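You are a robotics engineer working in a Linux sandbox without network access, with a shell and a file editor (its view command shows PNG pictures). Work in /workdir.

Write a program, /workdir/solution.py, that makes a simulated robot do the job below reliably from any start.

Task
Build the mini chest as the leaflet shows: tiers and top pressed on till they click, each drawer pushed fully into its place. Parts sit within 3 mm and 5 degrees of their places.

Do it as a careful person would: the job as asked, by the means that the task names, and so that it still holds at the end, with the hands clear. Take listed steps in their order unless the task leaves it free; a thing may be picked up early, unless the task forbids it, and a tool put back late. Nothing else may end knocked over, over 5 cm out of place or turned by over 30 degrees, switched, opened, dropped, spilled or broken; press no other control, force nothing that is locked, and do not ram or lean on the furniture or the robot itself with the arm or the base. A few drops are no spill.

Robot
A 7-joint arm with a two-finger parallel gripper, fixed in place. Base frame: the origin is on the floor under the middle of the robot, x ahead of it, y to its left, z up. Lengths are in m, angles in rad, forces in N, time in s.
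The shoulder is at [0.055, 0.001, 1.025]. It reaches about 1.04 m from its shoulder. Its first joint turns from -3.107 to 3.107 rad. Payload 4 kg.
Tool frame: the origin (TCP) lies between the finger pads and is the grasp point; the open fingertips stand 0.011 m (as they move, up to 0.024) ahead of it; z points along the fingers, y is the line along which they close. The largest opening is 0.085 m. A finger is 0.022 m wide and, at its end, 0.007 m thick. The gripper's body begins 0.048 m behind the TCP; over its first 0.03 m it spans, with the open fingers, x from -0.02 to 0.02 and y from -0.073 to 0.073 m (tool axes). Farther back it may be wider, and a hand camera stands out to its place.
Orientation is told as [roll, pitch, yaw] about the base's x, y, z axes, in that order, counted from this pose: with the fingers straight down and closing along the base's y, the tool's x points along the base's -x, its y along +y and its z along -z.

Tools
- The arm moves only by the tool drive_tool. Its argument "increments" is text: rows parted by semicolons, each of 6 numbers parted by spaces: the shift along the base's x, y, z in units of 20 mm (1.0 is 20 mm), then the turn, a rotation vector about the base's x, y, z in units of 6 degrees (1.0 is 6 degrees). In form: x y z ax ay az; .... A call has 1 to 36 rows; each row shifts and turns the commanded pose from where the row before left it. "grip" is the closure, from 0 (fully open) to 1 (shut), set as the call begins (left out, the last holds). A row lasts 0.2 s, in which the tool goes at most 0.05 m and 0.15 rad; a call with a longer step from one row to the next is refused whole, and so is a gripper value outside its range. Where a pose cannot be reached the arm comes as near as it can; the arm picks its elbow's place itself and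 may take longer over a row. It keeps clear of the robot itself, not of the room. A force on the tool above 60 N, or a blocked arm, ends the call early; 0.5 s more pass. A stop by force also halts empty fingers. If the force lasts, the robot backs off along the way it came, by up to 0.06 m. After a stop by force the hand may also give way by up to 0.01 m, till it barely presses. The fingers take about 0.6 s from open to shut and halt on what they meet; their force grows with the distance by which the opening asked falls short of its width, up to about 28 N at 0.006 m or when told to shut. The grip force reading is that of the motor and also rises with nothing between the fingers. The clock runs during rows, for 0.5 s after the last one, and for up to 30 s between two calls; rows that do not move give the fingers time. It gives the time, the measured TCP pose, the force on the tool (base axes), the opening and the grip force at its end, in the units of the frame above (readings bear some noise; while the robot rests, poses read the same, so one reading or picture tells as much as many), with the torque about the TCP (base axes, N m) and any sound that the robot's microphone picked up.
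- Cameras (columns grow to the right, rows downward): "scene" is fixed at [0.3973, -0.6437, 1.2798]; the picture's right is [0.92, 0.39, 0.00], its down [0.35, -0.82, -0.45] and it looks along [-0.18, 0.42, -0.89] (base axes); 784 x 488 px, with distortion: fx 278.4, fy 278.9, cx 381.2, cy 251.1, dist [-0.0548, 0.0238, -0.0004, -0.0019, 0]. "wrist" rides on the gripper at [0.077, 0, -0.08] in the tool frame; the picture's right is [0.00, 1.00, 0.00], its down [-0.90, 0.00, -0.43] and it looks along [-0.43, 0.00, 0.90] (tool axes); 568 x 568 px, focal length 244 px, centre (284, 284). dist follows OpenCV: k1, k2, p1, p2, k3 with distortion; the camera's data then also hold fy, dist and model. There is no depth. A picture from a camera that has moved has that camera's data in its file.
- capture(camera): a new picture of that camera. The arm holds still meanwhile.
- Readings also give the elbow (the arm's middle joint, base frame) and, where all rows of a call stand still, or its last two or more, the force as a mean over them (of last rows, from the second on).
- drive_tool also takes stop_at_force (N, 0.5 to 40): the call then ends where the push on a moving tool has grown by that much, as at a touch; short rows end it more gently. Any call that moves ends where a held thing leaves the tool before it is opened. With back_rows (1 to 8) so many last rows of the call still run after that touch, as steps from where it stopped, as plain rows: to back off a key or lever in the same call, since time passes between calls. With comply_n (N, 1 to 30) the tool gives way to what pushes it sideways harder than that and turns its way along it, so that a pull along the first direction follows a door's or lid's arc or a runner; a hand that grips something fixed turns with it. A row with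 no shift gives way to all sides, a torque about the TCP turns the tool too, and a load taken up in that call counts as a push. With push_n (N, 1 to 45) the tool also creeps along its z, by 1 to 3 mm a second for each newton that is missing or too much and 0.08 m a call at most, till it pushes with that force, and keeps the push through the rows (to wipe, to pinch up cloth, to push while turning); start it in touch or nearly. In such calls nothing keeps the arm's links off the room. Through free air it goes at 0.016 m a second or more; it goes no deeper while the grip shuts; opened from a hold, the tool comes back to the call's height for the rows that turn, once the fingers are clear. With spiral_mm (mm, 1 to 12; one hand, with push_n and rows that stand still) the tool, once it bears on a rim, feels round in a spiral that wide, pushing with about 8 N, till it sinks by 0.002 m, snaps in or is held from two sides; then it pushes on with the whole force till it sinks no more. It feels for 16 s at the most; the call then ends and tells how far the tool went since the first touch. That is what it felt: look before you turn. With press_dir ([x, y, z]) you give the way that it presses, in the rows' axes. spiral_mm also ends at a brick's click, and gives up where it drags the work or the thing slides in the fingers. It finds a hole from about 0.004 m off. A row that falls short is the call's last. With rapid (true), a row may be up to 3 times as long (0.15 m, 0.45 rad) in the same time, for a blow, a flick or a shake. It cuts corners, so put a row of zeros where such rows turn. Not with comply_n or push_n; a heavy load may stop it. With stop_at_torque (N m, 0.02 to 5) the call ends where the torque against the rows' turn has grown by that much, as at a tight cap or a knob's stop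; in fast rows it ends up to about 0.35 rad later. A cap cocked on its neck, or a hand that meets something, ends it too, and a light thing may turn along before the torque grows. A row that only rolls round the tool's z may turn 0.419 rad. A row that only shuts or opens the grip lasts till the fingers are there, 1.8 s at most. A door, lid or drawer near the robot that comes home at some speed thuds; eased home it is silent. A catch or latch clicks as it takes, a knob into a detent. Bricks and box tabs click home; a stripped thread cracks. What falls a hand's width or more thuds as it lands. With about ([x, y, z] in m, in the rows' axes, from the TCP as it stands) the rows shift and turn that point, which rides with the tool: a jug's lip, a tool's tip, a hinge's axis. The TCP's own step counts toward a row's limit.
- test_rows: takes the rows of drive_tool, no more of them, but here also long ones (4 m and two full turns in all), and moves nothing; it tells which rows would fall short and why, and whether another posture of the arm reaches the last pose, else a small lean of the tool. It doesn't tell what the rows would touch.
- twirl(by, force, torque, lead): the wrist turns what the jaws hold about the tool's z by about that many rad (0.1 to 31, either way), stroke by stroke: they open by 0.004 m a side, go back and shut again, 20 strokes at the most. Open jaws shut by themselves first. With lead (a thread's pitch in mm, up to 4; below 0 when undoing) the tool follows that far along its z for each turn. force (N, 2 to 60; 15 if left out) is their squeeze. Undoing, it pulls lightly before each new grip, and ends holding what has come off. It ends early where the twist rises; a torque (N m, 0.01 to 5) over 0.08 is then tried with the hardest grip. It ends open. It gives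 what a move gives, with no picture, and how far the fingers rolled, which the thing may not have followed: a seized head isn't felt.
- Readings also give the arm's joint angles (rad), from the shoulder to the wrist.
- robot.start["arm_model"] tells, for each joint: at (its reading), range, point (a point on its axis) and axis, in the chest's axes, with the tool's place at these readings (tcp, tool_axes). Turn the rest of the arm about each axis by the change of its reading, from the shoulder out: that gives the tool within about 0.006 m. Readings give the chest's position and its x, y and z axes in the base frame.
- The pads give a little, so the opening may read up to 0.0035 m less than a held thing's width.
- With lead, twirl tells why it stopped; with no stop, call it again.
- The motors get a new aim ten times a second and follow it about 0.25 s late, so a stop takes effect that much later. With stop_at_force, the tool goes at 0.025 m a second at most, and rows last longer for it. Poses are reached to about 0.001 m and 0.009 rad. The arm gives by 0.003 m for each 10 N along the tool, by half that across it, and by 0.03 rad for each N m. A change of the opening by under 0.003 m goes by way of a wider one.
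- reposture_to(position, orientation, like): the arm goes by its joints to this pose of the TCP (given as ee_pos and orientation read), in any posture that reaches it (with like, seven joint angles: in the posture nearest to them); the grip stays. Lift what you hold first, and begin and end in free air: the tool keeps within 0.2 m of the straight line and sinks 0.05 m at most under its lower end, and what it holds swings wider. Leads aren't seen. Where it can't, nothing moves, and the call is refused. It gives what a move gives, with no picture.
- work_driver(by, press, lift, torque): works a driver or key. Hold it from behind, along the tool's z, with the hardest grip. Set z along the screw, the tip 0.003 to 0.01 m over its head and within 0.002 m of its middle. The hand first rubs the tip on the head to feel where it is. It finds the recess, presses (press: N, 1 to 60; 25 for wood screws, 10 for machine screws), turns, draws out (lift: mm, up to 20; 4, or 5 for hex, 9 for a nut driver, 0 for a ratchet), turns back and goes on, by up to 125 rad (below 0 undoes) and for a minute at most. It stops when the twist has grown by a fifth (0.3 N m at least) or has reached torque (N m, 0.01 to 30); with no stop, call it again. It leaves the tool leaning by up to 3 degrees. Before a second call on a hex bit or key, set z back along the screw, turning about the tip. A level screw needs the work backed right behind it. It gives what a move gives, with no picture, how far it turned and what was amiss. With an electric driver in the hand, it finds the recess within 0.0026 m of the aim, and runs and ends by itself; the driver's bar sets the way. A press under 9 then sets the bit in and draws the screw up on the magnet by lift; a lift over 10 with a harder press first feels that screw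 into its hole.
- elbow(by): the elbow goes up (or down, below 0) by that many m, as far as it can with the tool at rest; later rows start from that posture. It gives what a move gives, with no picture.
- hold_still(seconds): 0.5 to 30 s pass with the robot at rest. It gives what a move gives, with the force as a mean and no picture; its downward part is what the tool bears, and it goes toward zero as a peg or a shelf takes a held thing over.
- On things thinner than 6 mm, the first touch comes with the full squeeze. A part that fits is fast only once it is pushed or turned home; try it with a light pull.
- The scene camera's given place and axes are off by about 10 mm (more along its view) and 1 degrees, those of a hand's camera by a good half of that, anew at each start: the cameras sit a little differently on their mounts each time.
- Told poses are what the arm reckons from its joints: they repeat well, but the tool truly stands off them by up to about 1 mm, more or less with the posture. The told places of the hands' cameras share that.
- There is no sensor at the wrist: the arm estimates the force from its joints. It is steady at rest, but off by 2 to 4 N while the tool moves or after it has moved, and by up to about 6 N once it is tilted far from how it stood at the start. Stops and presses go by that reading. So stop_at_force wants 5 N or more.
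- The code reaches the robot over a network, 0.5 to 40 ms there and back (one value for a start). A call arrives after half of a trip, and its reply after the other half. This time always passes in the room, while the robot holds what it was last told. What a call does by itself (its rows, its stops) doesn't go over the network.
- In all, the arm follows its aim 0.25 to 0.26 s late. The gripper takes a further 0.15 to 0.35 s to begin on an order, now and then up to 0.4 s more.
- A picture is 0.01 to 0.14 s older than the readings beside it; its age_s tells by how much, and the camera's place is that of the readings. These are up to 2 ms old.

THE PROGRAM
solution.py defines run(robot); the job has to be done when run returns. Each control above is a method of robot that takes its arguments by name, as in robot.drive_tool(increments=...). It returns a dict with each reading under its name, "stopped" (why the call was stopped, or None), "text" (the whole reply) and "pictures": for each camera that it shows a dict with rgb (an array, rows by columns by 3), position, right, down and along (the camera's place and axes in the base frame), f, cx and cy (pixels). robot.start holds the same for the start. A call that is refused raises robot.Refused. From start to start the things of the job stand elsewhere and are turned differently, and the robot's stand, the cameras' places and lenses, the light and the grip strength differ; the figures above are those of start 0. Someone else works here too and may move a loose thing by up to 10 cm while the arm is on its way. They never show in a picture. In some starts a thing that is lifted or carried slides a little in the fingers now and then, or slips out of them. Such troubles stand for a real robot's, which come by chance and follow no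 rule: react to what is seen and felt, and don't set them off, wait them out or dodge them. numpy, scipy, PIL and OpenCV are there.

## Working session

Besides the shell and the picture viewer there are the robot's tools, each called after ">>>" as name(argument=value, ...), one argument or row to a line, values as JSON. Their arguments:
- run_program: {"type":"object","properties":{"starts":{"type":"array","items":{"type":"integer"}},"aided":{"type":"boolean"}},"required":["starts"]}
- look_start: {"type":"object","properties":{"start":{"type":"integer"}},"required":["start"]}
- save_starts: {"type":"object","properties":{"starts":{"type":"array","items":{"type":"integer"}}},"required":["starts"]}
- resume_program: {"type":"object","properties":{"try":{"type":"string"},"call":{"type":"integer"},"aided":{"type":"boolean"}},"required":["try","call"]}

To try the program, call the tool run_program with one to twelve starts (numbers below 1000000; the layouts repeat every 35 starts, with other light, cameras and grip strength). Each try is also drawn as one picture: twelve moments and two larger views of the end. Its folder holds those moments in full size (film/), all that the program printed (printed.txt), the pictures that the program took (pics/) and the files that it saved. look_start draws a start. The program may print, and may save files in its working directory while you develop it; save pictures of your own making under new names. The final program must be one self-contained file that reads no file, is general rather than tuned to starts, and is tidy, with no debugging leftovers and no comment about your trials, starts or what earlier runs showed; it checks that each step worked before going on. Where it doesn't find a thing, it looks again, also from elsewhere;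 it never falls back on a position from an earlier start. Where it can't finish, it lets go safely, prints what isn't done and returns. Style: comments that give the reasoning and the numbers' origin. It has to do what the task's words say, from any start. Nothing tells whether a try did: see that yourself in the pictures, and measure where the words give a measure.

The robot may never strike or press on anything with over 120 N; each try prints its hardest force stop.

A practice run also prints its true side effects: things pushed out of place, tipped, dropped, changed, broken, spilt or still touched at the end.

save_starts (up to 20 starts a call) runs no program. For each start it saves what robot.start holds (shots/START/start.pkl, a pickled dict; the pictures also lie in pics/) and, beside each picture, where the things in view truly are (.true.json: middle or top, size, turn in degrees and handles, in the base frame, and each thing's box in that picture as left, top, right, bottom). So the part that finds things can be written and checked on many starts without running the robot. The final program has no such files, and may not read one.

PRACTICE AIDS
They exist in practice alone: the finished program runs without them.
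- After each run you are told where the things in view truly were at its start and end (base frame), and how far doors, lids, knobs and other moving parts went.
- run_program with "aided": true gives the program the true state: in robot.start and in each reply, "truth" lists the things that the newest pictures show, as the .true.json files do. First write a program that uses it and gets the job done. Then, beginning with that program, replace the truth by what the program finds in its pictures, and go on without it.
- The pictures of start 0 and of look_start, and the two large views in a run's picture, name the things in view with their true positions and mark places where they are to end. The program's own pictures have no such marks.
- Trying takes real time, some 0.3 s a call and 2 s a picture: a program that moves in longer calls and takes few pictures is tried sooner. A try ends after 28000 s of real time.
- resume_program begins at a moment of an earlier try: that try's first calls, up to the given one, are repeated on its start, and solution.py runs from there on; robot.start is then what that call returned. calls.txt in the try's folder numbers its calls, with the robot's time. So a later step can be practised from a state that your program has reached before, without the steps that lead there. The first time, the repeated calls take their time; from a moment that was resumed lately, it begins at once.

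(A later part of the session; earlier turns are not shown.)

View /workdir/dev/sheet0.jpg

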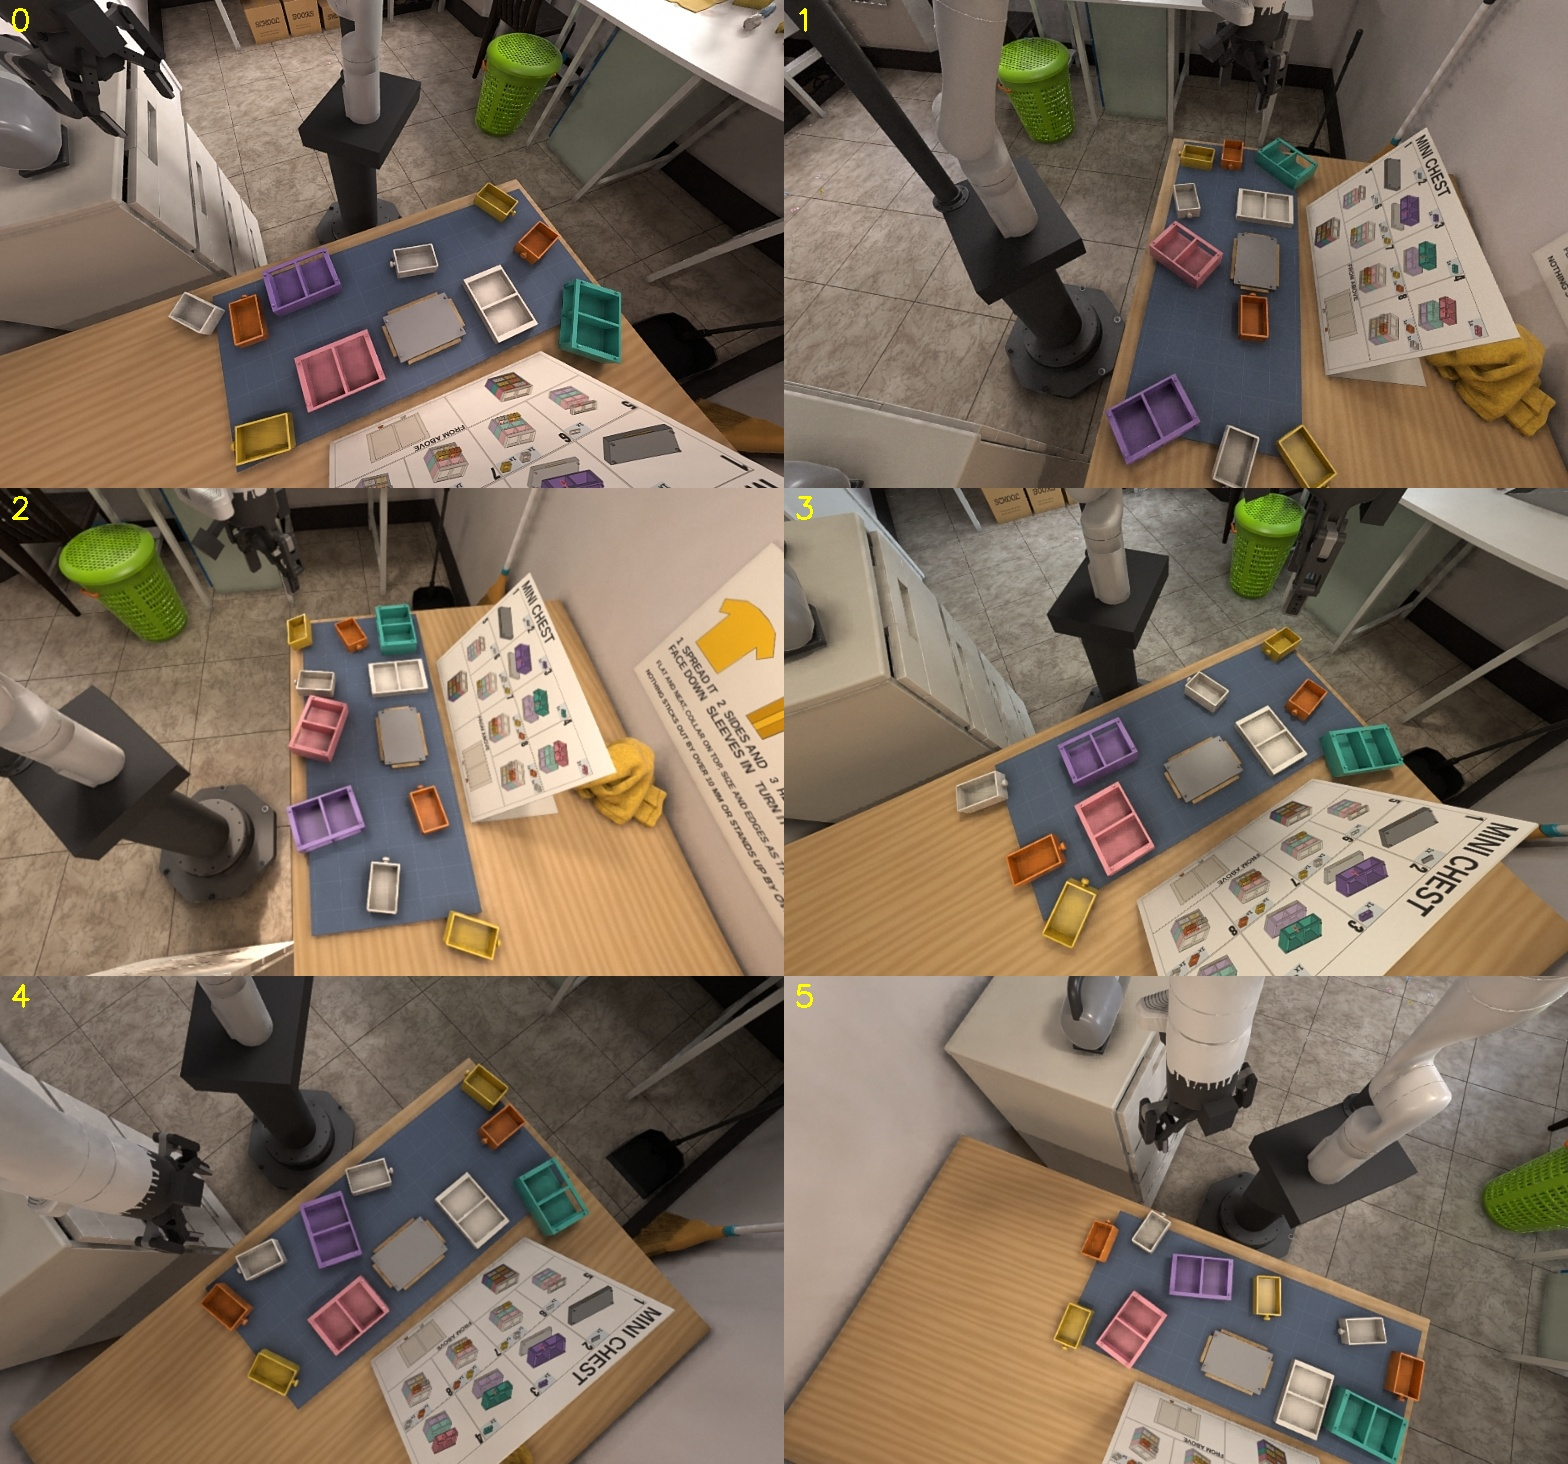

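View /workdir/dev/sheet1.jpg

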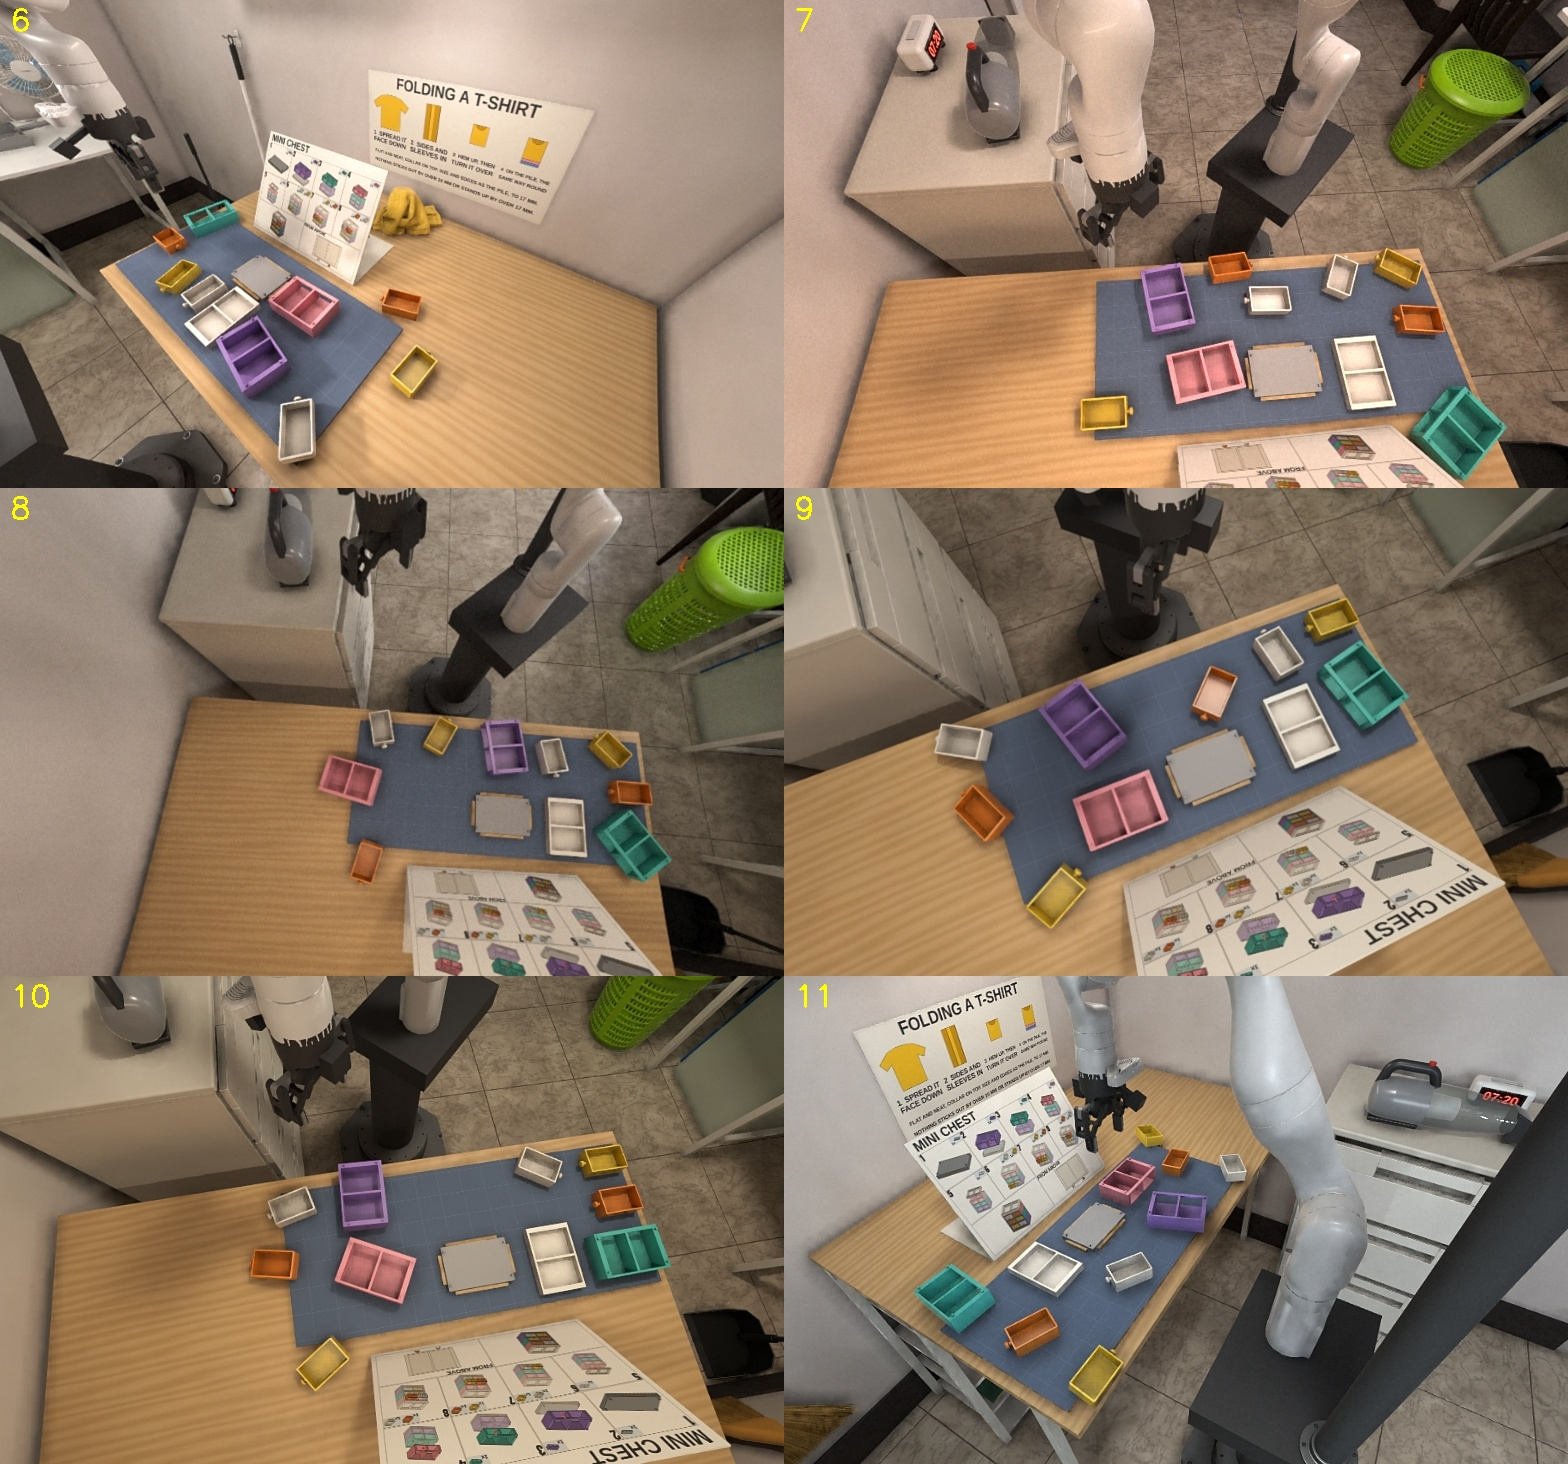

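View /workdir/dev/sheet2.jpg

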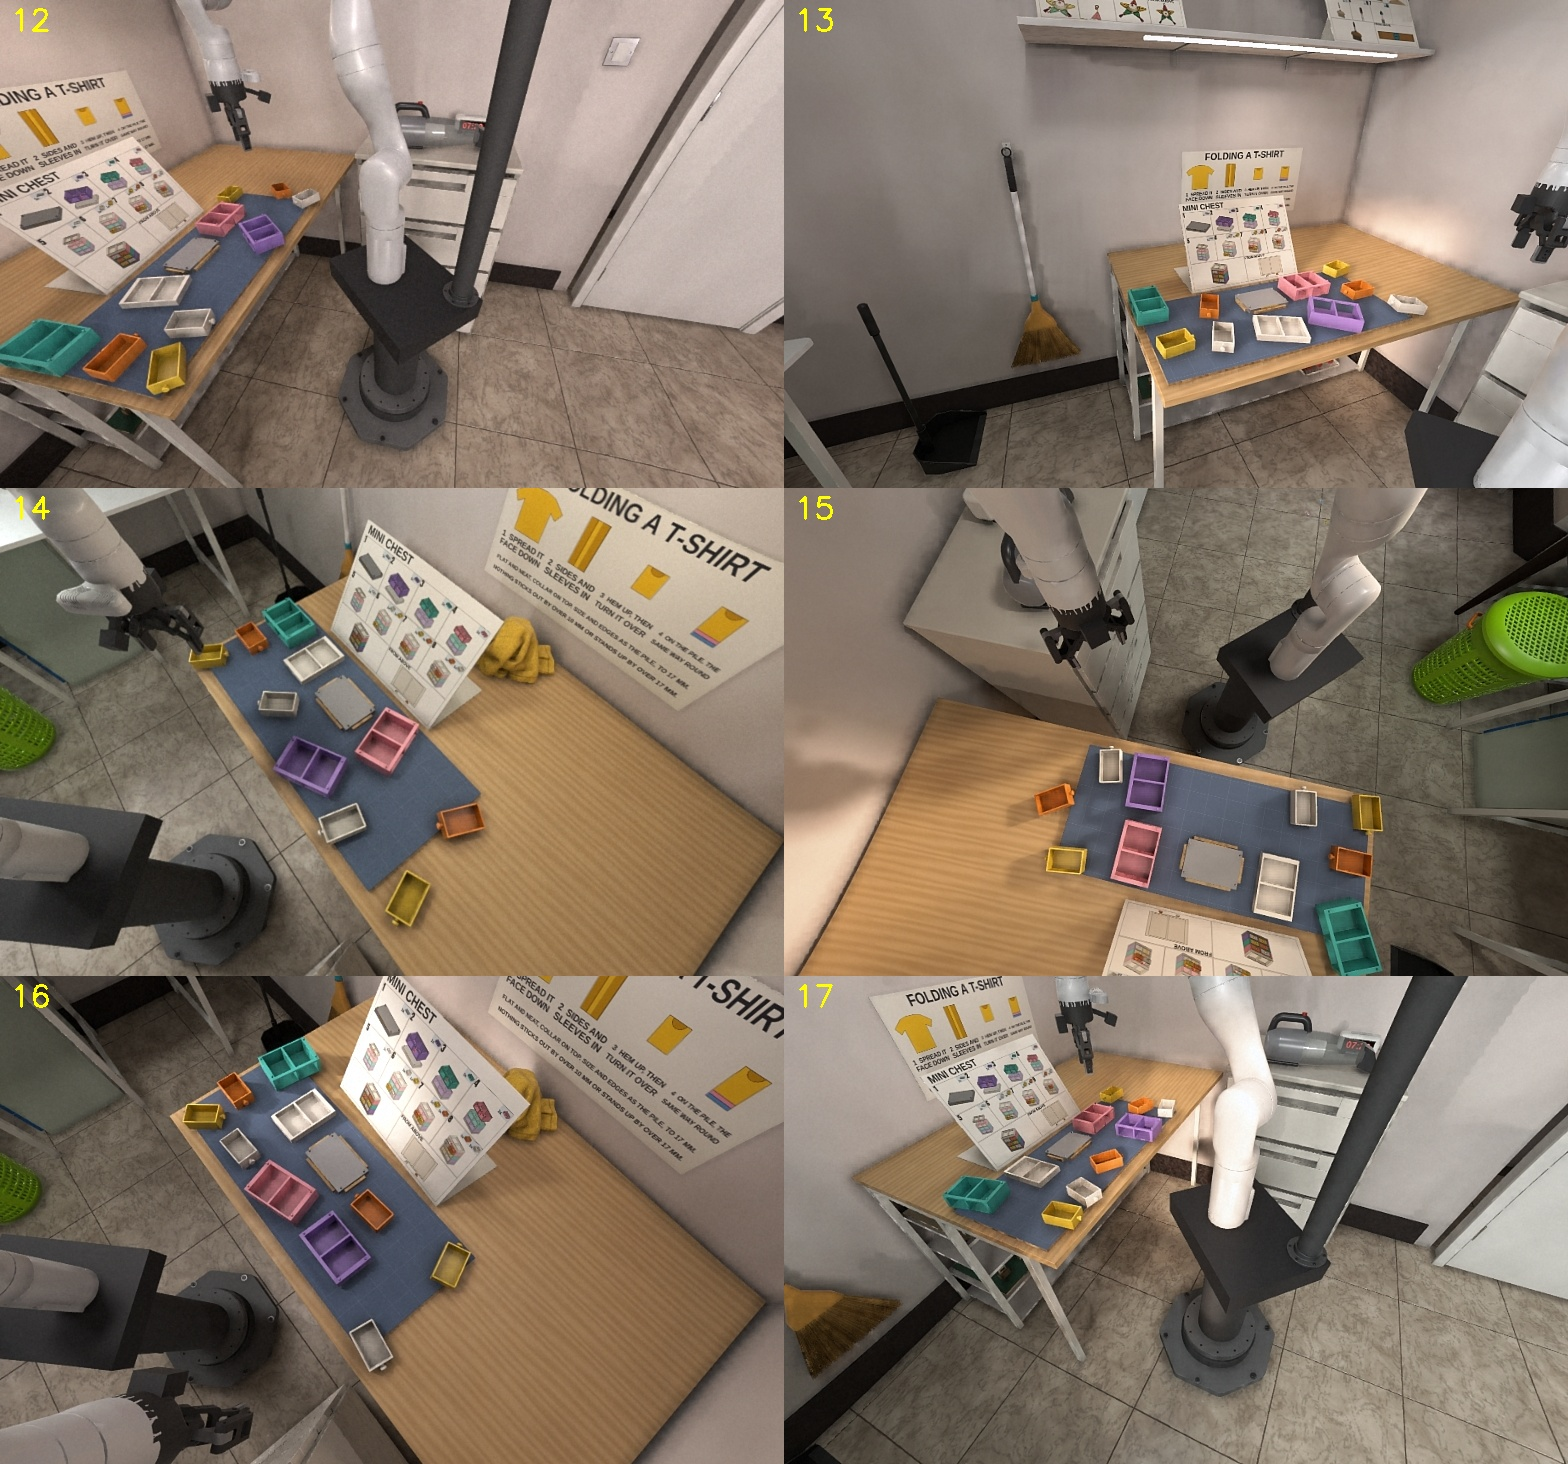

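```bash
cd /workdir; python3 - <<'E'
import json,pickle
import numpy as np
names=set()
for s in range(35):
    th={}
    for c in ('scene','wrist'):
        for t in json.load(open(f'shots/{s}/pics/000_{c}.true.json'))['things']:
            th[(t['name'],tuple(t['centre']))]=t
    T=list(th.values())
    for t in T: names.add((t['name'],tuple(t['size'])))
    g=lambda n:[(t['centre'],t['yaw']) for t in T if n in t['name']]
    print(s,len([t for t in T if 'little' in t['name'] or 'tier' in t['name'] or 'trinket' in t['name']]),g('plinth'),g('board'),g('leaflet'),[ (t['name'][:9],t['tilt']) for t in T if t['tilt']>1])
for n in sorted(names): print(n)
E
```

```text
0 10 [] [] [] [('little wh', 7), ('teal draw', 5)]
1 10 [([0.456, -0.406, 0.739], -135.0)] [([0.414, -0.364, 0.729], -135.0)] [([0.612, -0.577, 0.853], -131.0)] [('little wh', 9)]
2 10 [([0.527, -0.477, 0.739], -135.0)] [([0.484, -0.435, 0.729], -135.0)] [] [('little ye', 7), ('little ye', 18)]
3 10 [([0.421, -0.442, 0.739], -135.0)] [([0.378, -0.399, 0.729], -135.0)] [([0.577, -0.616, 0.853], -132.0)] [('little ye', 10), ('little wh', 7), ('teal draw', 5)]
4 10 [([0.456, -0.477, 0.739], -135.0)] [([0.414, -0.435, 0.729], -135.0)] [] []
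5 10 [] [] [] [('little or', 15)]
6 10 [([0.61, -0.115, 0.739], -90.0)] [([0.55, -0.115, 0.729], -90.0)] [([0.833, -0.107, 0.853], -89.0)] []
7 10 [([0.35, -0.442, 0.739], -135.0)] [([0.308, -0.399, 0.729], -135.0)] [] [('little or', 15), ('teal draw', 5)]Traceback (most recent call last):
  File "<stdin>", line 10, in <module>
KeyError: 'size'
```

```bash
cd /workdir; python3 - <<'E'
import json,pickle
import numpy as np
names=set()
for s in range(35):
    th={}
    for c in ('scene','wrist'):
        for t in json.load(open(f'shots/{s}/pics/000_{c}.true.json'))['things']:
            if 'size' not in t:
                names.add((t['name'],())); continue
            th[(t['name'],tuple(t['centre']))]=t
    T=list(th.values())
    for t in T: names.add((t['name'],tuple(t['size'])))
    g=lambda n:[(t['centre'][:2],t['yaw']) for t in T if n in t['name']]
    P=[t for t in T if 'little' in t['name'] or 'tier' in t['name'] or 'trinket' in t['name']]
    r=[np.hypot(t['centre'][0]-.055,t['centre'][1]) for t in P]
    print(s,len(P),'r %.2f %.2f'%(min(r),max(r)),g('plinth'),g('leaflet'),[ (t['name'][:9],t['tilt']) for t in T if t['tilt']>1])
for n in sorted(names): print(n)
E
```

```text
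0 10 r 0.47 0.81 [] [] [('little wh', 7), ('teal draw', 5)]
1 10 r 0.41 0.77 [([0.456, -0.406], -135.0)] [([0.612, -0.577], -131.0)] [('little wh', 9)]
2 10 r 0.49 0.85 [([0.527, -0.477], -135.0)] [] [('little ye', 7), ('little ye', 18)]
3 10 r 0.42 0.78 [([0.421, -0.442], -135.0)] [([0.577, -0.616], -132.0)] [('little ye', 10), ('little wh', 7), ('teal draw', 5)]
4 10 r 0.45 0.76 [([0.456, -0.477], -135.0)] [] []
5 10 r 0.37 0.72 [] [] [('little or', 15)]
6 10 r 0.42 0.84 [([0.61, -0.115], -90.0)] [([0.833, -0.107], -89.0)] []
7 10 r 0.34 0.73 [([0.35, -0.442], -135.0)] [] [('little or', 15), ('teal draw', 5)]
8 10 r 0.40 0.81 [] [] [('little or', 7), ('pink draw', 7)]
9 10 r 0.48 0.84 [([0.421, -0.512], -135.0)] [] [('little ye', 12), ('little wh', 8), ('little or', 9)]
10 10 r 0.48 0.83 [([0.492, -0.442], -135.0)] [] [('little ye', 7), ('little or', 8)]
11 10 r 0.36 0.76 [([0.56, -0.065], -90.0)] [([0.791, -0.082], -92.0)] [('little ye', 8), ('little ye', 16), ('teal draw', 6)]
12 10 r 0.42 0.75 [([0.491, -0.371], -135.0)] [] [('little or', 7)]
13 10 r 0.48 0.79 [] [] [('little wh', 7)]
14 10 r 0.53 0.82 [([0.492, -0.512], -135.0)] [] [('little or', 10)]
15 10 r 0.40 0.79 [] [] [('little or', 6)]
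16 10 r 0.47 0.81 [] [] []
17 10 r 0.38 0.80 [([0.386, -0.477], -135.0)] [([0.527, -0.649], -137.0)] []
18 10 r 0.36 0.80 [] [] [('little ye', 12)]
19 10 r 0.38 0.76 [] [] [('little ye', 7), ('little wh', 10), ('little or', 9)]
20 10 r 0.35 0.69 [] [] []
21 10 r 0.41 0.82 [([0.386, -0.477], -135.0)] [([0.534, -0.625], -135.0)] [('little ye', 15), ('teal draw', 5)]
22 10 r 0.42 0.79 [([0.421, -0.442], -135.0)] [([0.568, -0.622], -138.0)] [('little ye', 11), ('little wh', 8)]
23 10 r 0.50 0.80 [([0.527, -0.406], -135.0)] [] [('little ye', 8)]
24 10 r 0.43 0.76 [([0.61, -0.065], -90.0)] [] [('little wh', 7), ('little or', 7)]
25 10 r 0.44 0.73 [] [] []
26 10 r 0.48 0.83 [] [] [('teal draw', 6)]
27 10 r 0.42 0.79 [] [] [('teal draw', 6)]
28 10 r 0.45 0.80 [([0.491, -0.442], -135.0)] [] [('little ye', 6), ('little wh', 10), ('teal draw', 5)]
29 10 r 0.46 0.79 [([0.527, -0.406], -135.0)] [] [('little ye', 15), ('little wh', 9)]
30 10 r 0.35 0.74 [([0.56, -0.115], -90.0)] [([0.792, -0.133], -90.0)] [('teal draw', 7)]
31 10 r 0.51 0.84 [([0.562, -0.442], -135.0)] [] [('little ye', 9)]
32 10 r 0.36 0.88 [([0.35, -0.513], -135.0)] [([0.498, -0.665], -135.0)] [('little or', 10)]
33 10 r 0.40 0.73 [([0.386, -0.406], -135.0)] [([0.537, -0.589], -133.0)] []
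34 10 r 0.42 0.75 [([0.492, -0.371], -135.0)] [([0.64, -0.519], -135.0)] []
('blue project board', (0.76, 0.32, 0.018))
('drawer plinth', (0.136, 0.09, 0.02))
('hand vacuum', (0.381, 0.104, 0.154))
('hand vacuum power button', ())
('little orange drawer', (0.054, 0.096, 0.03))
('little white drawer', (0.054, 0.096, 0.03))
('little yellow drawer', (0.054, 0.096, 0.03))
('mini chest leaflet', (0.42, 0.193, 0.265))
('pink drawer tier', (0.136, 0.09, 0.046))
('purple drawer tier', (0.136, 0.09, 0.046))
('teal drawer tier', (0.136, 0.09, 0.046))
('trinket top', (0.136, 0.09, 0.018))
('white chest top drawer', ())
```

```bash
cd /workdir; cat > dev/lib0.py <<'E'
import numpy as np, cv2, pickle
from scipy.spatial.transform import Rotation as Rot
R0=np.diag([-1.,1,-1])
def Rof(o): return Rot.from_euler('xyz',o).as_matrix()@R0
def Rz(a): return Rot.from_euler('z',a).as_matrix()
def Ry(a): return Rot.from_euler('y',a).as_matrix()
def Rx(a): return Rot.from_euler('x',a).as_matrix()
CAM=np.array([.077,0,-.08])
class Arm:
    def __init__(s,robot):
        s.r=robot; s.last=robot.start
        s.p=np.array(s.last['ee_pos']); s.R=Rof(s.last['orientation']); s.shots=[]
    def meas(s): return np.array(s.last['ee_pos']),Rof(s.last['orientation'])
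    def go(s,p,R,step=.04,rstep=.14,hold=1,**k):
        p=np.array(p,float)
        p0,Rm=s.meas()
        d=p-p0; rv=Rot.from_matrix(R@Rm.T).as_rotvec()
        n=max(1,int(np.ceil(max(np.linalg.norm(d)/step,np.linalg.norm(rv)/rstep))))
        row=' '.join('%.5f'%v for v in np.r_[d/n/.02,rv/n/np.radians(6)])
        rows=[row]*n+['0 0 0 0 0 0']*hold
        while rows:
            s.last=s.r.drive_tool(increments=';'.join(rows[:36]),**k); rows=rows[36:]
        pm,Rm=s.meas()
        print('go',np.round(p,4),'err',np.round((pm-p)*1000,1),np.round(np.degrees(Rot.from_matrix(Rm@R.T).as_rotvec()),2),s.last['stopped'],s.last['ft_force'],s.last['joint angles'],list(s.last.get('pictures',{})))
        return s.last
    def snap(s,tag='',cam='wrist'):
        r=s.r.capture(camera=cam)
        s.shots.append(dict(tag=tag,pic=r['pictures'][cam],truth=r.get('truth'),ee=s.last['ee_pos'],o=s.last['orientation']))
        return r
    def save(s): pickle.dump(s.shots,open('shots.pkl','wb'))
E
cat dev/lib0.py > solution.py; cat >> solution.py <<'E'
def run(robot):
    a=Arm(robot)
    print(robot.start['truth'])
    h=np.radians(-41)
    c=np.array([0.612,-0.577,0.853]); u=Rz(h)@[0,1,0]; f=Rz(h)@[1,0,0]
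    n=-f*np.sin(1.1)+np.array([0,0,np.cos(1.1)]); up=f*np.cos(1.1)+np.array([0,0,np.sin(1.1)])
    R=Rz(h)@Ry(-0.35)@R0
    a.go([.45,-.4,1.1],Rz(h)@R0); r=a.snap('over'); print(r['text']); print(r.keys())
    for du,dv,dist in [(0,0.03,.27),(.13,.07,.16),(0,.07,.16),(-.13,.07,.16),(-.13,0.0,.17),(0,0.0,.17),(.13,0.0,.17)]:
        cam=c+u*du+up*dv+n*dist
        a.go(cam-R@CAM,R); a.snap('leaf')
    h=np.radians(-45)
    R=Rz(h)@R0
    a.go([.45,-.4,.95],R)
    for p in [(0.456,-0.406,.80),(0.58,-0.304,.80),(.332,-.307,.83),(.427,-.183,.81),(.359,-.502,.81),(.087,-.547,.83)]:
        a.go(np.array(p)+[0,0,.03],R); a.go(p,R); a.snap('part'); a.go(np.array(p)+[0,0,.03],R)
    a.save()
E
```

```text
(no output)
```

>>> run_program(
  starts=[1],
  aided=true,
)

```text
start 1: the program ran to its end; ended at 38 s after 41 calls; force stops 0; side effects: none; picture: runs/004_start1/film.png
truly, at the start (base frame, m): little yellow drawer middle [0.259, -0.747, 0.744], turned -5.0 degrees; little white drawer middle [0.427, -0.183, 0.744], turned -28.0 degrees; little orange drawer middle [0.629, -0.12, 0.744], turned -45.0 degrees; little yellow drawer middle [0.544, -0.067, 0.744], turned -138.0 degrees; little white drawer middle [0.163, -0.677, 0.741], turned -56.0 degrees; little orange drawer middle [0.359, -0.502, 0.744], turned 139.0 degrees; purple drawer tier middle [0.087, -0.547, 0.752], turned -7.0 degrees; teal drawer tier middle [0.727, -0.227, 0.752], turned 95.0 degrees; pink drawer tier middle [0.332, -0.307, 0.752], turned 104.0 degrees; trinket top middle [0.58, -0.304, 0.738], turned -45.0 degrees; blue project board middle [0.414, -0.364, 0.729], turned -135.0 degrees; drawer plinth middle [0.456, -0.406, 0.739], turned -135.0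 degrees; mini chest leaflet middle [0.612, -0.577, 0.853], turned -131.0 degrees
truly, at the end (base frame, m): little yellow drawer middle [0.259, -0.747, 0.744], turned -5.0 degrees; little white drawer middle [0.427, -0.183, 0.744], turned -28.0 degrees; little orange drawer middle [0.629, -0.12, 0.744], turned -45.0 degrees; little yellow drawer middle [0.544, -0.067, 0.744], turned -138.0 degrees; little white drawer middle [0.163, -0.677, 0.741], turned -56.0 degrees; little orange drawer middle [0.359, -0.502, 0.744], turned 139.0 degrees; purple drawer tier middle [0.087, -0.547, 0.752], turned -7.0 degrees; teal drawer tier middle [0.727, -0.227, 0.752], turned 95.0 degrees; pink drawer tier middle [0.332, -0.307, 0.752], turned 104.0 degrees; trinket top middle [0.58, -0.304, 0.738], turned -45.0 degrees; blue project board middle [0.414, -0.364, 0.729], turned -135.0 degrees; drawer plinth middle [0.456, -0.406, 0.739], turned -135.0 degrees
 0.895, 0.714, 1.367, -0.614, 1.107, -2.69] []
go [ 0.456 -0.406  0.8  ] err [ 0.4 -0.7  0.6] [-0.16  0.   -0.09] None [-0.4, 0.1, -1.7] [-0.436, 0.937, 0.698, 1.386, -0.639, 1.045, -2.677] []
go [ 0.456 -0.406  0.83 ] err [ 0.1  0.4 -0.2] [-0.24  0.08 -0.09] None [-0.4, 0.0, -0.3] [-0.426, 0.897, 0.721, 1.368, -0.613, 1.101, -2.695] []
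go [ 0.58  -0.304  0.83 ] err [ 0.4  0.  -0.8] [0.28 0.28 0.02] None [-1.3, -0.2, -1.5] [-0.199, 0.974, 0.726, 1.19, -0.63, 1.203, -3.004] []
go [ 0.58  -0.304  0.8  ] err [ 0.1 -0.8  0.7] [-0.   -0.16 -0.03] None [0.3, -1.0, -1.2] [-0.201, 1.005, 0.71, 1.227, -0.654, 1.133, -2.983] []
go [ 0.58  -0.304  0.83 ] err [-0.3  0.6 -0.3] [-0.08 -0.24 -0.09] None [0.0, 0.3, -1.0] [-0.194, 0.967, 0.728, 1.211, -0.634, 1.185, -2.997] []
go [ 0.332 -0.307  0.86 ] err [-0.7  0.3 -0.1] [ 0.08 -0.08  0.08] None [0.1, 0.0, -0.5] [-0.29, 0.578, 0.813, 1.929, -0.548, 0.871, -2.536] []
go [ 0.332 -0.307  0.83 ] err [-0.2 -0.1 -0.9] [0.04 0.04 0.08] None [-0.3, -0.5, -0.8] [-0.326, 0.635, 0.766, 1.955, -0.611, 0.801, -2.485] []
go [ 0.332 -0.307  0.86 ] err [ 0.8 -0.6  0.4] [ 0.08 -0.08  0.08] None [0.2, -0.1, -1.8] [-0.286, 0.583, 0.82, 1.922, -0.552, 0.878, -2.536] []
go [ 0.427 -0.183  0.84 ] err [ 0.5  1.1 -0. ] [ 0.    0.24 -0.09] None [-1.7, -1.1, 0.2] [0.098, 0.628, 0.819, 1.944, -0.611, 0.84, -2.875] []
go [ 0.427 -0.183  0.81 ] err [-0.7 -0.6  0.2] [ 0.08  0.16 -0.09] None [-0.6, 1.2, -0.1] [0.052, 0.682, 0.766, 1.97, -0.677, 0.77, -2.815] []
go [ 0.427 -0.183  0.84 ] err [0.  0.6 0.1] [-0.2  -0.2  -0.09] None [0.1, -1.1, -1.2] [0.099, 0.625, 0.822, 1.955, -0.62, 0.829, -2.864] []
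go [ 0.359 -0.502  0.84 ] err [-0.8 -0.3 -0.2] [ 0.16 -0.   -0.03] None [0.0, 0.4, -0.4] [-0.675, 0.925, 0.747, 1.278, -0.63, 1.176, -2.468] []
go [ 0.359 -0.502  0.81 ] err [ 0.8 -0.3  0.6] [ 0.08 -0.08  0.14] None [0.3, 0.6, -1.3] [-0.677, 0.963, 0.728, 1.3, -0.654, 1.119, -2.452] []
go [ 0.359 -0.502  0.84 ] err [-0.1  0.3  0.4] [ 0.08 -0.08  0.14] None [-0.9, -1.0, -1.0] [-0.672, 0.923, 0.749, 1.281, -0.63, 1.173, -2.468] []
go [ 0.087 -0.547  0.86 ] err [-0.2 -0.4 -0.5] [-0.08  0.08 -0.03] None [0.5, 0.4, -0.7] [-1.115, 0.827, 0.759, 1.421, -0.593, 1.129, -1.96] []
go [ 0.087 -0.547  0.83 ] err [ 0.4 -0.1 -0.2] [ 0.    0.16 -0.03] None [0.0, 0.9, -0.2] [-1.122, 0.867, 0.738, 1.449, -0.623, 1.068, -1.939] []
go [ 0.087 -0.547  0.86 ] err [-0.1  0.1  0.4] [-0.08  0.08 -0.03] None [-0.6, -0.7, -0.7] [-1.114, 0.827, 0.763, 1.421, -0.593, 1.131, -1.96] []
```

```bash
cd /workdir; ls runs/004_start1 runs/004_start1/pics; head -c 5000 runs/004_start1/printed.txt | cut -c1-1500; cat runs/004_start1/calls.txt | head -8 | cut -c1-200; python3 - <<'E'
import pickle,cv2,numpy as np
S=pickle.load(open('runs/004_start1/shots.pkl','rb'))
ims=[s['pic']['rgb'][:,:,::-1] for s in S]
cv2.imwrite('dev/a.png',cv2.resize(ims[1],None,fx=2,fy=2,interpolation=cv2.INTER_CUBIC))
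cv2.imwrite('dev/b.jpg',np.vstack([np.hstack(ims[2:5]),np.hstack(ims[5:8][::-1])]))
cv2.imwrite('dev/c.jpg',np.vstack([np.hstack(ims[8:11]),np.hstack(ims[11:14])]))
E
```

```text
runs/004_start1:
calls.txt
film
film.png
pics
printed.txt
shots.pkl
solution.py

runs/004_start1/pics:
000_scene.json
000_scene.png
000_wrist.json
000_wrist.png
002_wrist.json
002_wrist.png
004_wrist.json
004_wrist.png
007_wrist.json
007_wrist.png
009_wrist.json
009_wrist.png
011_wrist.json
011_wrist.png
014_wrist.json
014_wrist.png
016_wrist.json
016_wrist.png
018_wrist.json
018_wrist.png
023_wrist.json
023_wrist.png
028_wrist.json
028_wrist.png
032_wrist.json
032_wrist.png
037_wrist.json
037_wrist.png
042_wrist.json
042_wrist.png
046_wrist.json
046_wrist.png
[{'name': 'little yellow drawer', 'centre': [0.259, -0.747, 0.744], 'size': [0.054, 0.096, 0.03], 'yaw': -5.0, 'tilt': 0, 'foot_top_z': [0.729, 0.76]}, {'name': 'little white drawer', 'centre': [0.427, -0.183, 0.744], 'size': [0.054, 0.096, 0.03], 'yaw': -28.0, 'tilt': 0, 'foot_top_z': [0.729, 0.759]}, {'name': 'little orange drawer', 'centre': [0.629, -0.12, 0.744], 'size': [0.054, 0.096, 0.03], 'yaw': -45.0, 'tilt': 0, 'foot_top_z': [0.729, 0.759]}, {'name': 'little yellow drawer', 'centre': [0.544, -0.067, 0.744], 'size': [0.054, 0.096, 0.03], 'yaw': -138.0, 'tilt': 0, 'foot_top_z': [0.729, 0.759]}, {'name': 'little white drawer', 'centre': [0.163, -0.677, 0.741], 'size': [0.054, 0.096, 0.03], 'yaw': -56.0, 'tilt': 9, 'foot_top_z': [0.718, 0.765]}, {'name': 'little orange drawer', 'centre': [0.359, -0.502, 0.744], 'size': [0.054, 0.096, 0.03], 'yaw': 139.0, 'tilt': 0, 'foot_top_z': [0.729, 0.759]}, {'name': 'purple drawer tier', 'centre': [0.087, -0.547, 0.752], 'size': [0.136, 0.09, 0.046], 'yaw': -7.0, 'tilt': 0, 'foot_top_z': [0.729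, 0.775]}, {'name': 'teal drawer tier', 'centre': [0.727, -0.227, 0.752], 'size': [0.136, 0.09, 0.046], 'yaw': 95.0, 'tilt': 0, 'foot_top_z': [0.729, 0.775]}, {'name': 'pink drawer tier', 'centre': [0.332, -0.307, 0.752], 'size': [0.136, 0.09, 0.046], 'yaw': 104.0, 'tilt': 0, 'foot_top_z': [0.729, 0.775]}, {'name': 'trinket top', 'centre': [0.58, -0.304, 0.738], 'size': [0.136, 0.09, 0.018], 'yaw': -45.0, 'tilt': 0, 'foot_top_z': [0.729, 0.74
go [ 0.45 -0.4   1.1 ] err [-0.4  0.1  0.1] [ 0.12 -0.03 -0.2 ] None [-0.8, -0.1, -0.4] [-0.51, 0.677, 0.756, 0.819, -0.454, 1.773, -2.815] []
taken
dict_keys(['stopped', 'text', 'taken', 'truth', 'pictures'])
go [ 0.516  -0.4935  0.9535] err [-0.1 -0.2  0.3] [-0.12  0.03  0.05] None [-0.7, 0.0, -2.2] [-0.506, 0.756, 0.682, 1.229, -0.642, 1.0, -2.615] []
go [ 0.6889 -0.4716  0.9392] err [ 0.4 -0.3 -0.1] [-0.2   0.1   0.01] None [0.0, 0.4, -1.0] [-0.473, 1.087, 0.707, 0.539, -0.648, 1.274, -3.037] []
go [ 0.6036 -0.5697  0.9392] err [-0.1  0.2 -0.6] [-0.12  0.03  0.05] None [-0.3, -0.6, -1.4] [-0.675, 1.086, 0.661, 0.534, -0.674, 1.279, -2.85] []
go [ 0.5184 -0.6678  0.9392] err [-0.9  0.8  0.4] [-0.03 -0.2   0.13] None [0.4, 0.9, -1.2] [-0.997, 1.265, 0.674, 0.037, -0.773, 1.51, -2.848] []
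go [ 0.4877 -0.6412  0.8814] err [ 1.3 -1.   0.4] [ 0.09 -0.23  0.06] None [1.1, -0.9, -1.8] [-0.831, 1.077, 0.634, 0.759, -0.756, 1.129, -2.543] []
go [ 0.573  -0.5431  0.8814] err [ 0.1 -0.   0.1] [ 0.14  0.33 -0.12] None [0.4, -0.3, -1.2] [-0.579, 1.007, 0.667, 0.942, -0.717, 1.031, -2.684] []
go [ 0.6582 -0.4449  0.8814] err [-0.  -0.1 -0.1] [-0.11 -0.13 -0.2 ] None [0.2, -0.1, -1.6] [-0.356, 1.007, 0.709, 0.97, -0.691, 0.998, -2.885] []
go [ 0.45 -0.4   0.95] err [ 0.2  0.4 -0.3] [-0.08  0.08  0.31] None [-0.4, 0.2, 0.1] [-0.408, 0.745, 0.778, 1.241, -0.508, 1.349, -2.765] []
go [ 0.456 -0.406  0.83 ] err [-1.1  0.  -0. ] [ 0.24 -0.16 -0.09] None [-1.3, -0.5, -1.3] [-0.436, 0.895, 0.714, 1.367, -0.614, 1.107, -2.69] []
go [ 0.456 -0.406  0.8  ] err [ 0.4 -0.7  0.6] [-0.16  0.   -0.09] None [-0.4, 0.1, -1.7] [-0.436, 0.937, 0.698, 1.386, -0.639, 1.045, -2.677] []
go [ 0.456 -0.406  0.83 ] err [ 0.1  0.4 -0.2] [-0.24  0.08 -0.09] None [-0.4, 0.0, -0.3] [-0.426, 0.897, 0.721, 1.368, -0.613, 1.101, -2.695] []
go [ 0.58  -0.304  0.83 ] err [ 0.4  0.  -0.8] [0.28 0.28 0.02] None [-1.3, -0.2, -1.5] [-0.199, 0.974, 0.726, 1.19, -0.63, 1.203, -3.004] []
go [ 0.58  -0.304  0.8  ] err [ 0.1 -0.8  0.7] [-0.   -0.16 -0.03] None [0.3, -1.0, -1.2] [-0.201, 1.005, 0.71, 1.227, -0.654, 1.133, -2.983] []
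go [ 0.58  -0.304  0.83 ] err [-0.3  0.6 -0.3] [-0.08 -0.24 -0.09] None [0.0, 0.3, -1.0] [-0.194, 0.967, 0.728, 1.211, -0.634, 1.185, -2.997] []
go [ 0.332 -0.307  0.86 ] err [-0.7  0.3 -0.1] [ 0.08 -0.08  0.08] None [0.1, 0.0, -0.5] [-0.29, 0.578, 0.813, 1.929, -0.548, 0.871, -2.536] []
go [ 0.332 -0.307  0.83 ] err [-0.2 -0.1 -0.9] [0.04 0.04 0.08] None [-0.3, -0.5, -0.8] [-0.326, 0.635, 0.766, 1.955, -0.611, 0.801, -2.485] []
go [ 0.332 -0.307  0.86 ] err [ 0.8 -0.6  0.4] [ 0.08 -0.08  0.08] None [0.2, -0.1, -1.8] [-0.286, 0.583, 0.82, 1.922, -0.552, 0.878, -2.536] []
go [ 0.427 -0.183  0.84 ] err [ 0.5  1.1 -0. ] [ 0.    0.24 -0.09] None [-1.7, -1.1, 0.2] [0.098, 0.628, 0.819, 1.944, -0.611, 0.84, -2.875] []
go [ 0.427 -0.183  0.81 ] err [-0.7 -0.6  0.2] [ 0.08  0.16 -0.09] None [-0.6, 1.2, -0.1] [0.052, 0.682, 0.766, 1.97, -0.677, 0.77, -2.815] []
go [ 0.427 -0.183  0.84 ] err [0.  0.6 0.1] [-0.2  -0.2  -0.09] None 
1 1.9 s drive_tool
2 2.0 s capture
3 3.7 s drive_tool
4 3.7 s capture
5 5.4 s drive_tool
6 5.4 s capture
7 6.9 s drive_tool
8 6.9 s capture
```

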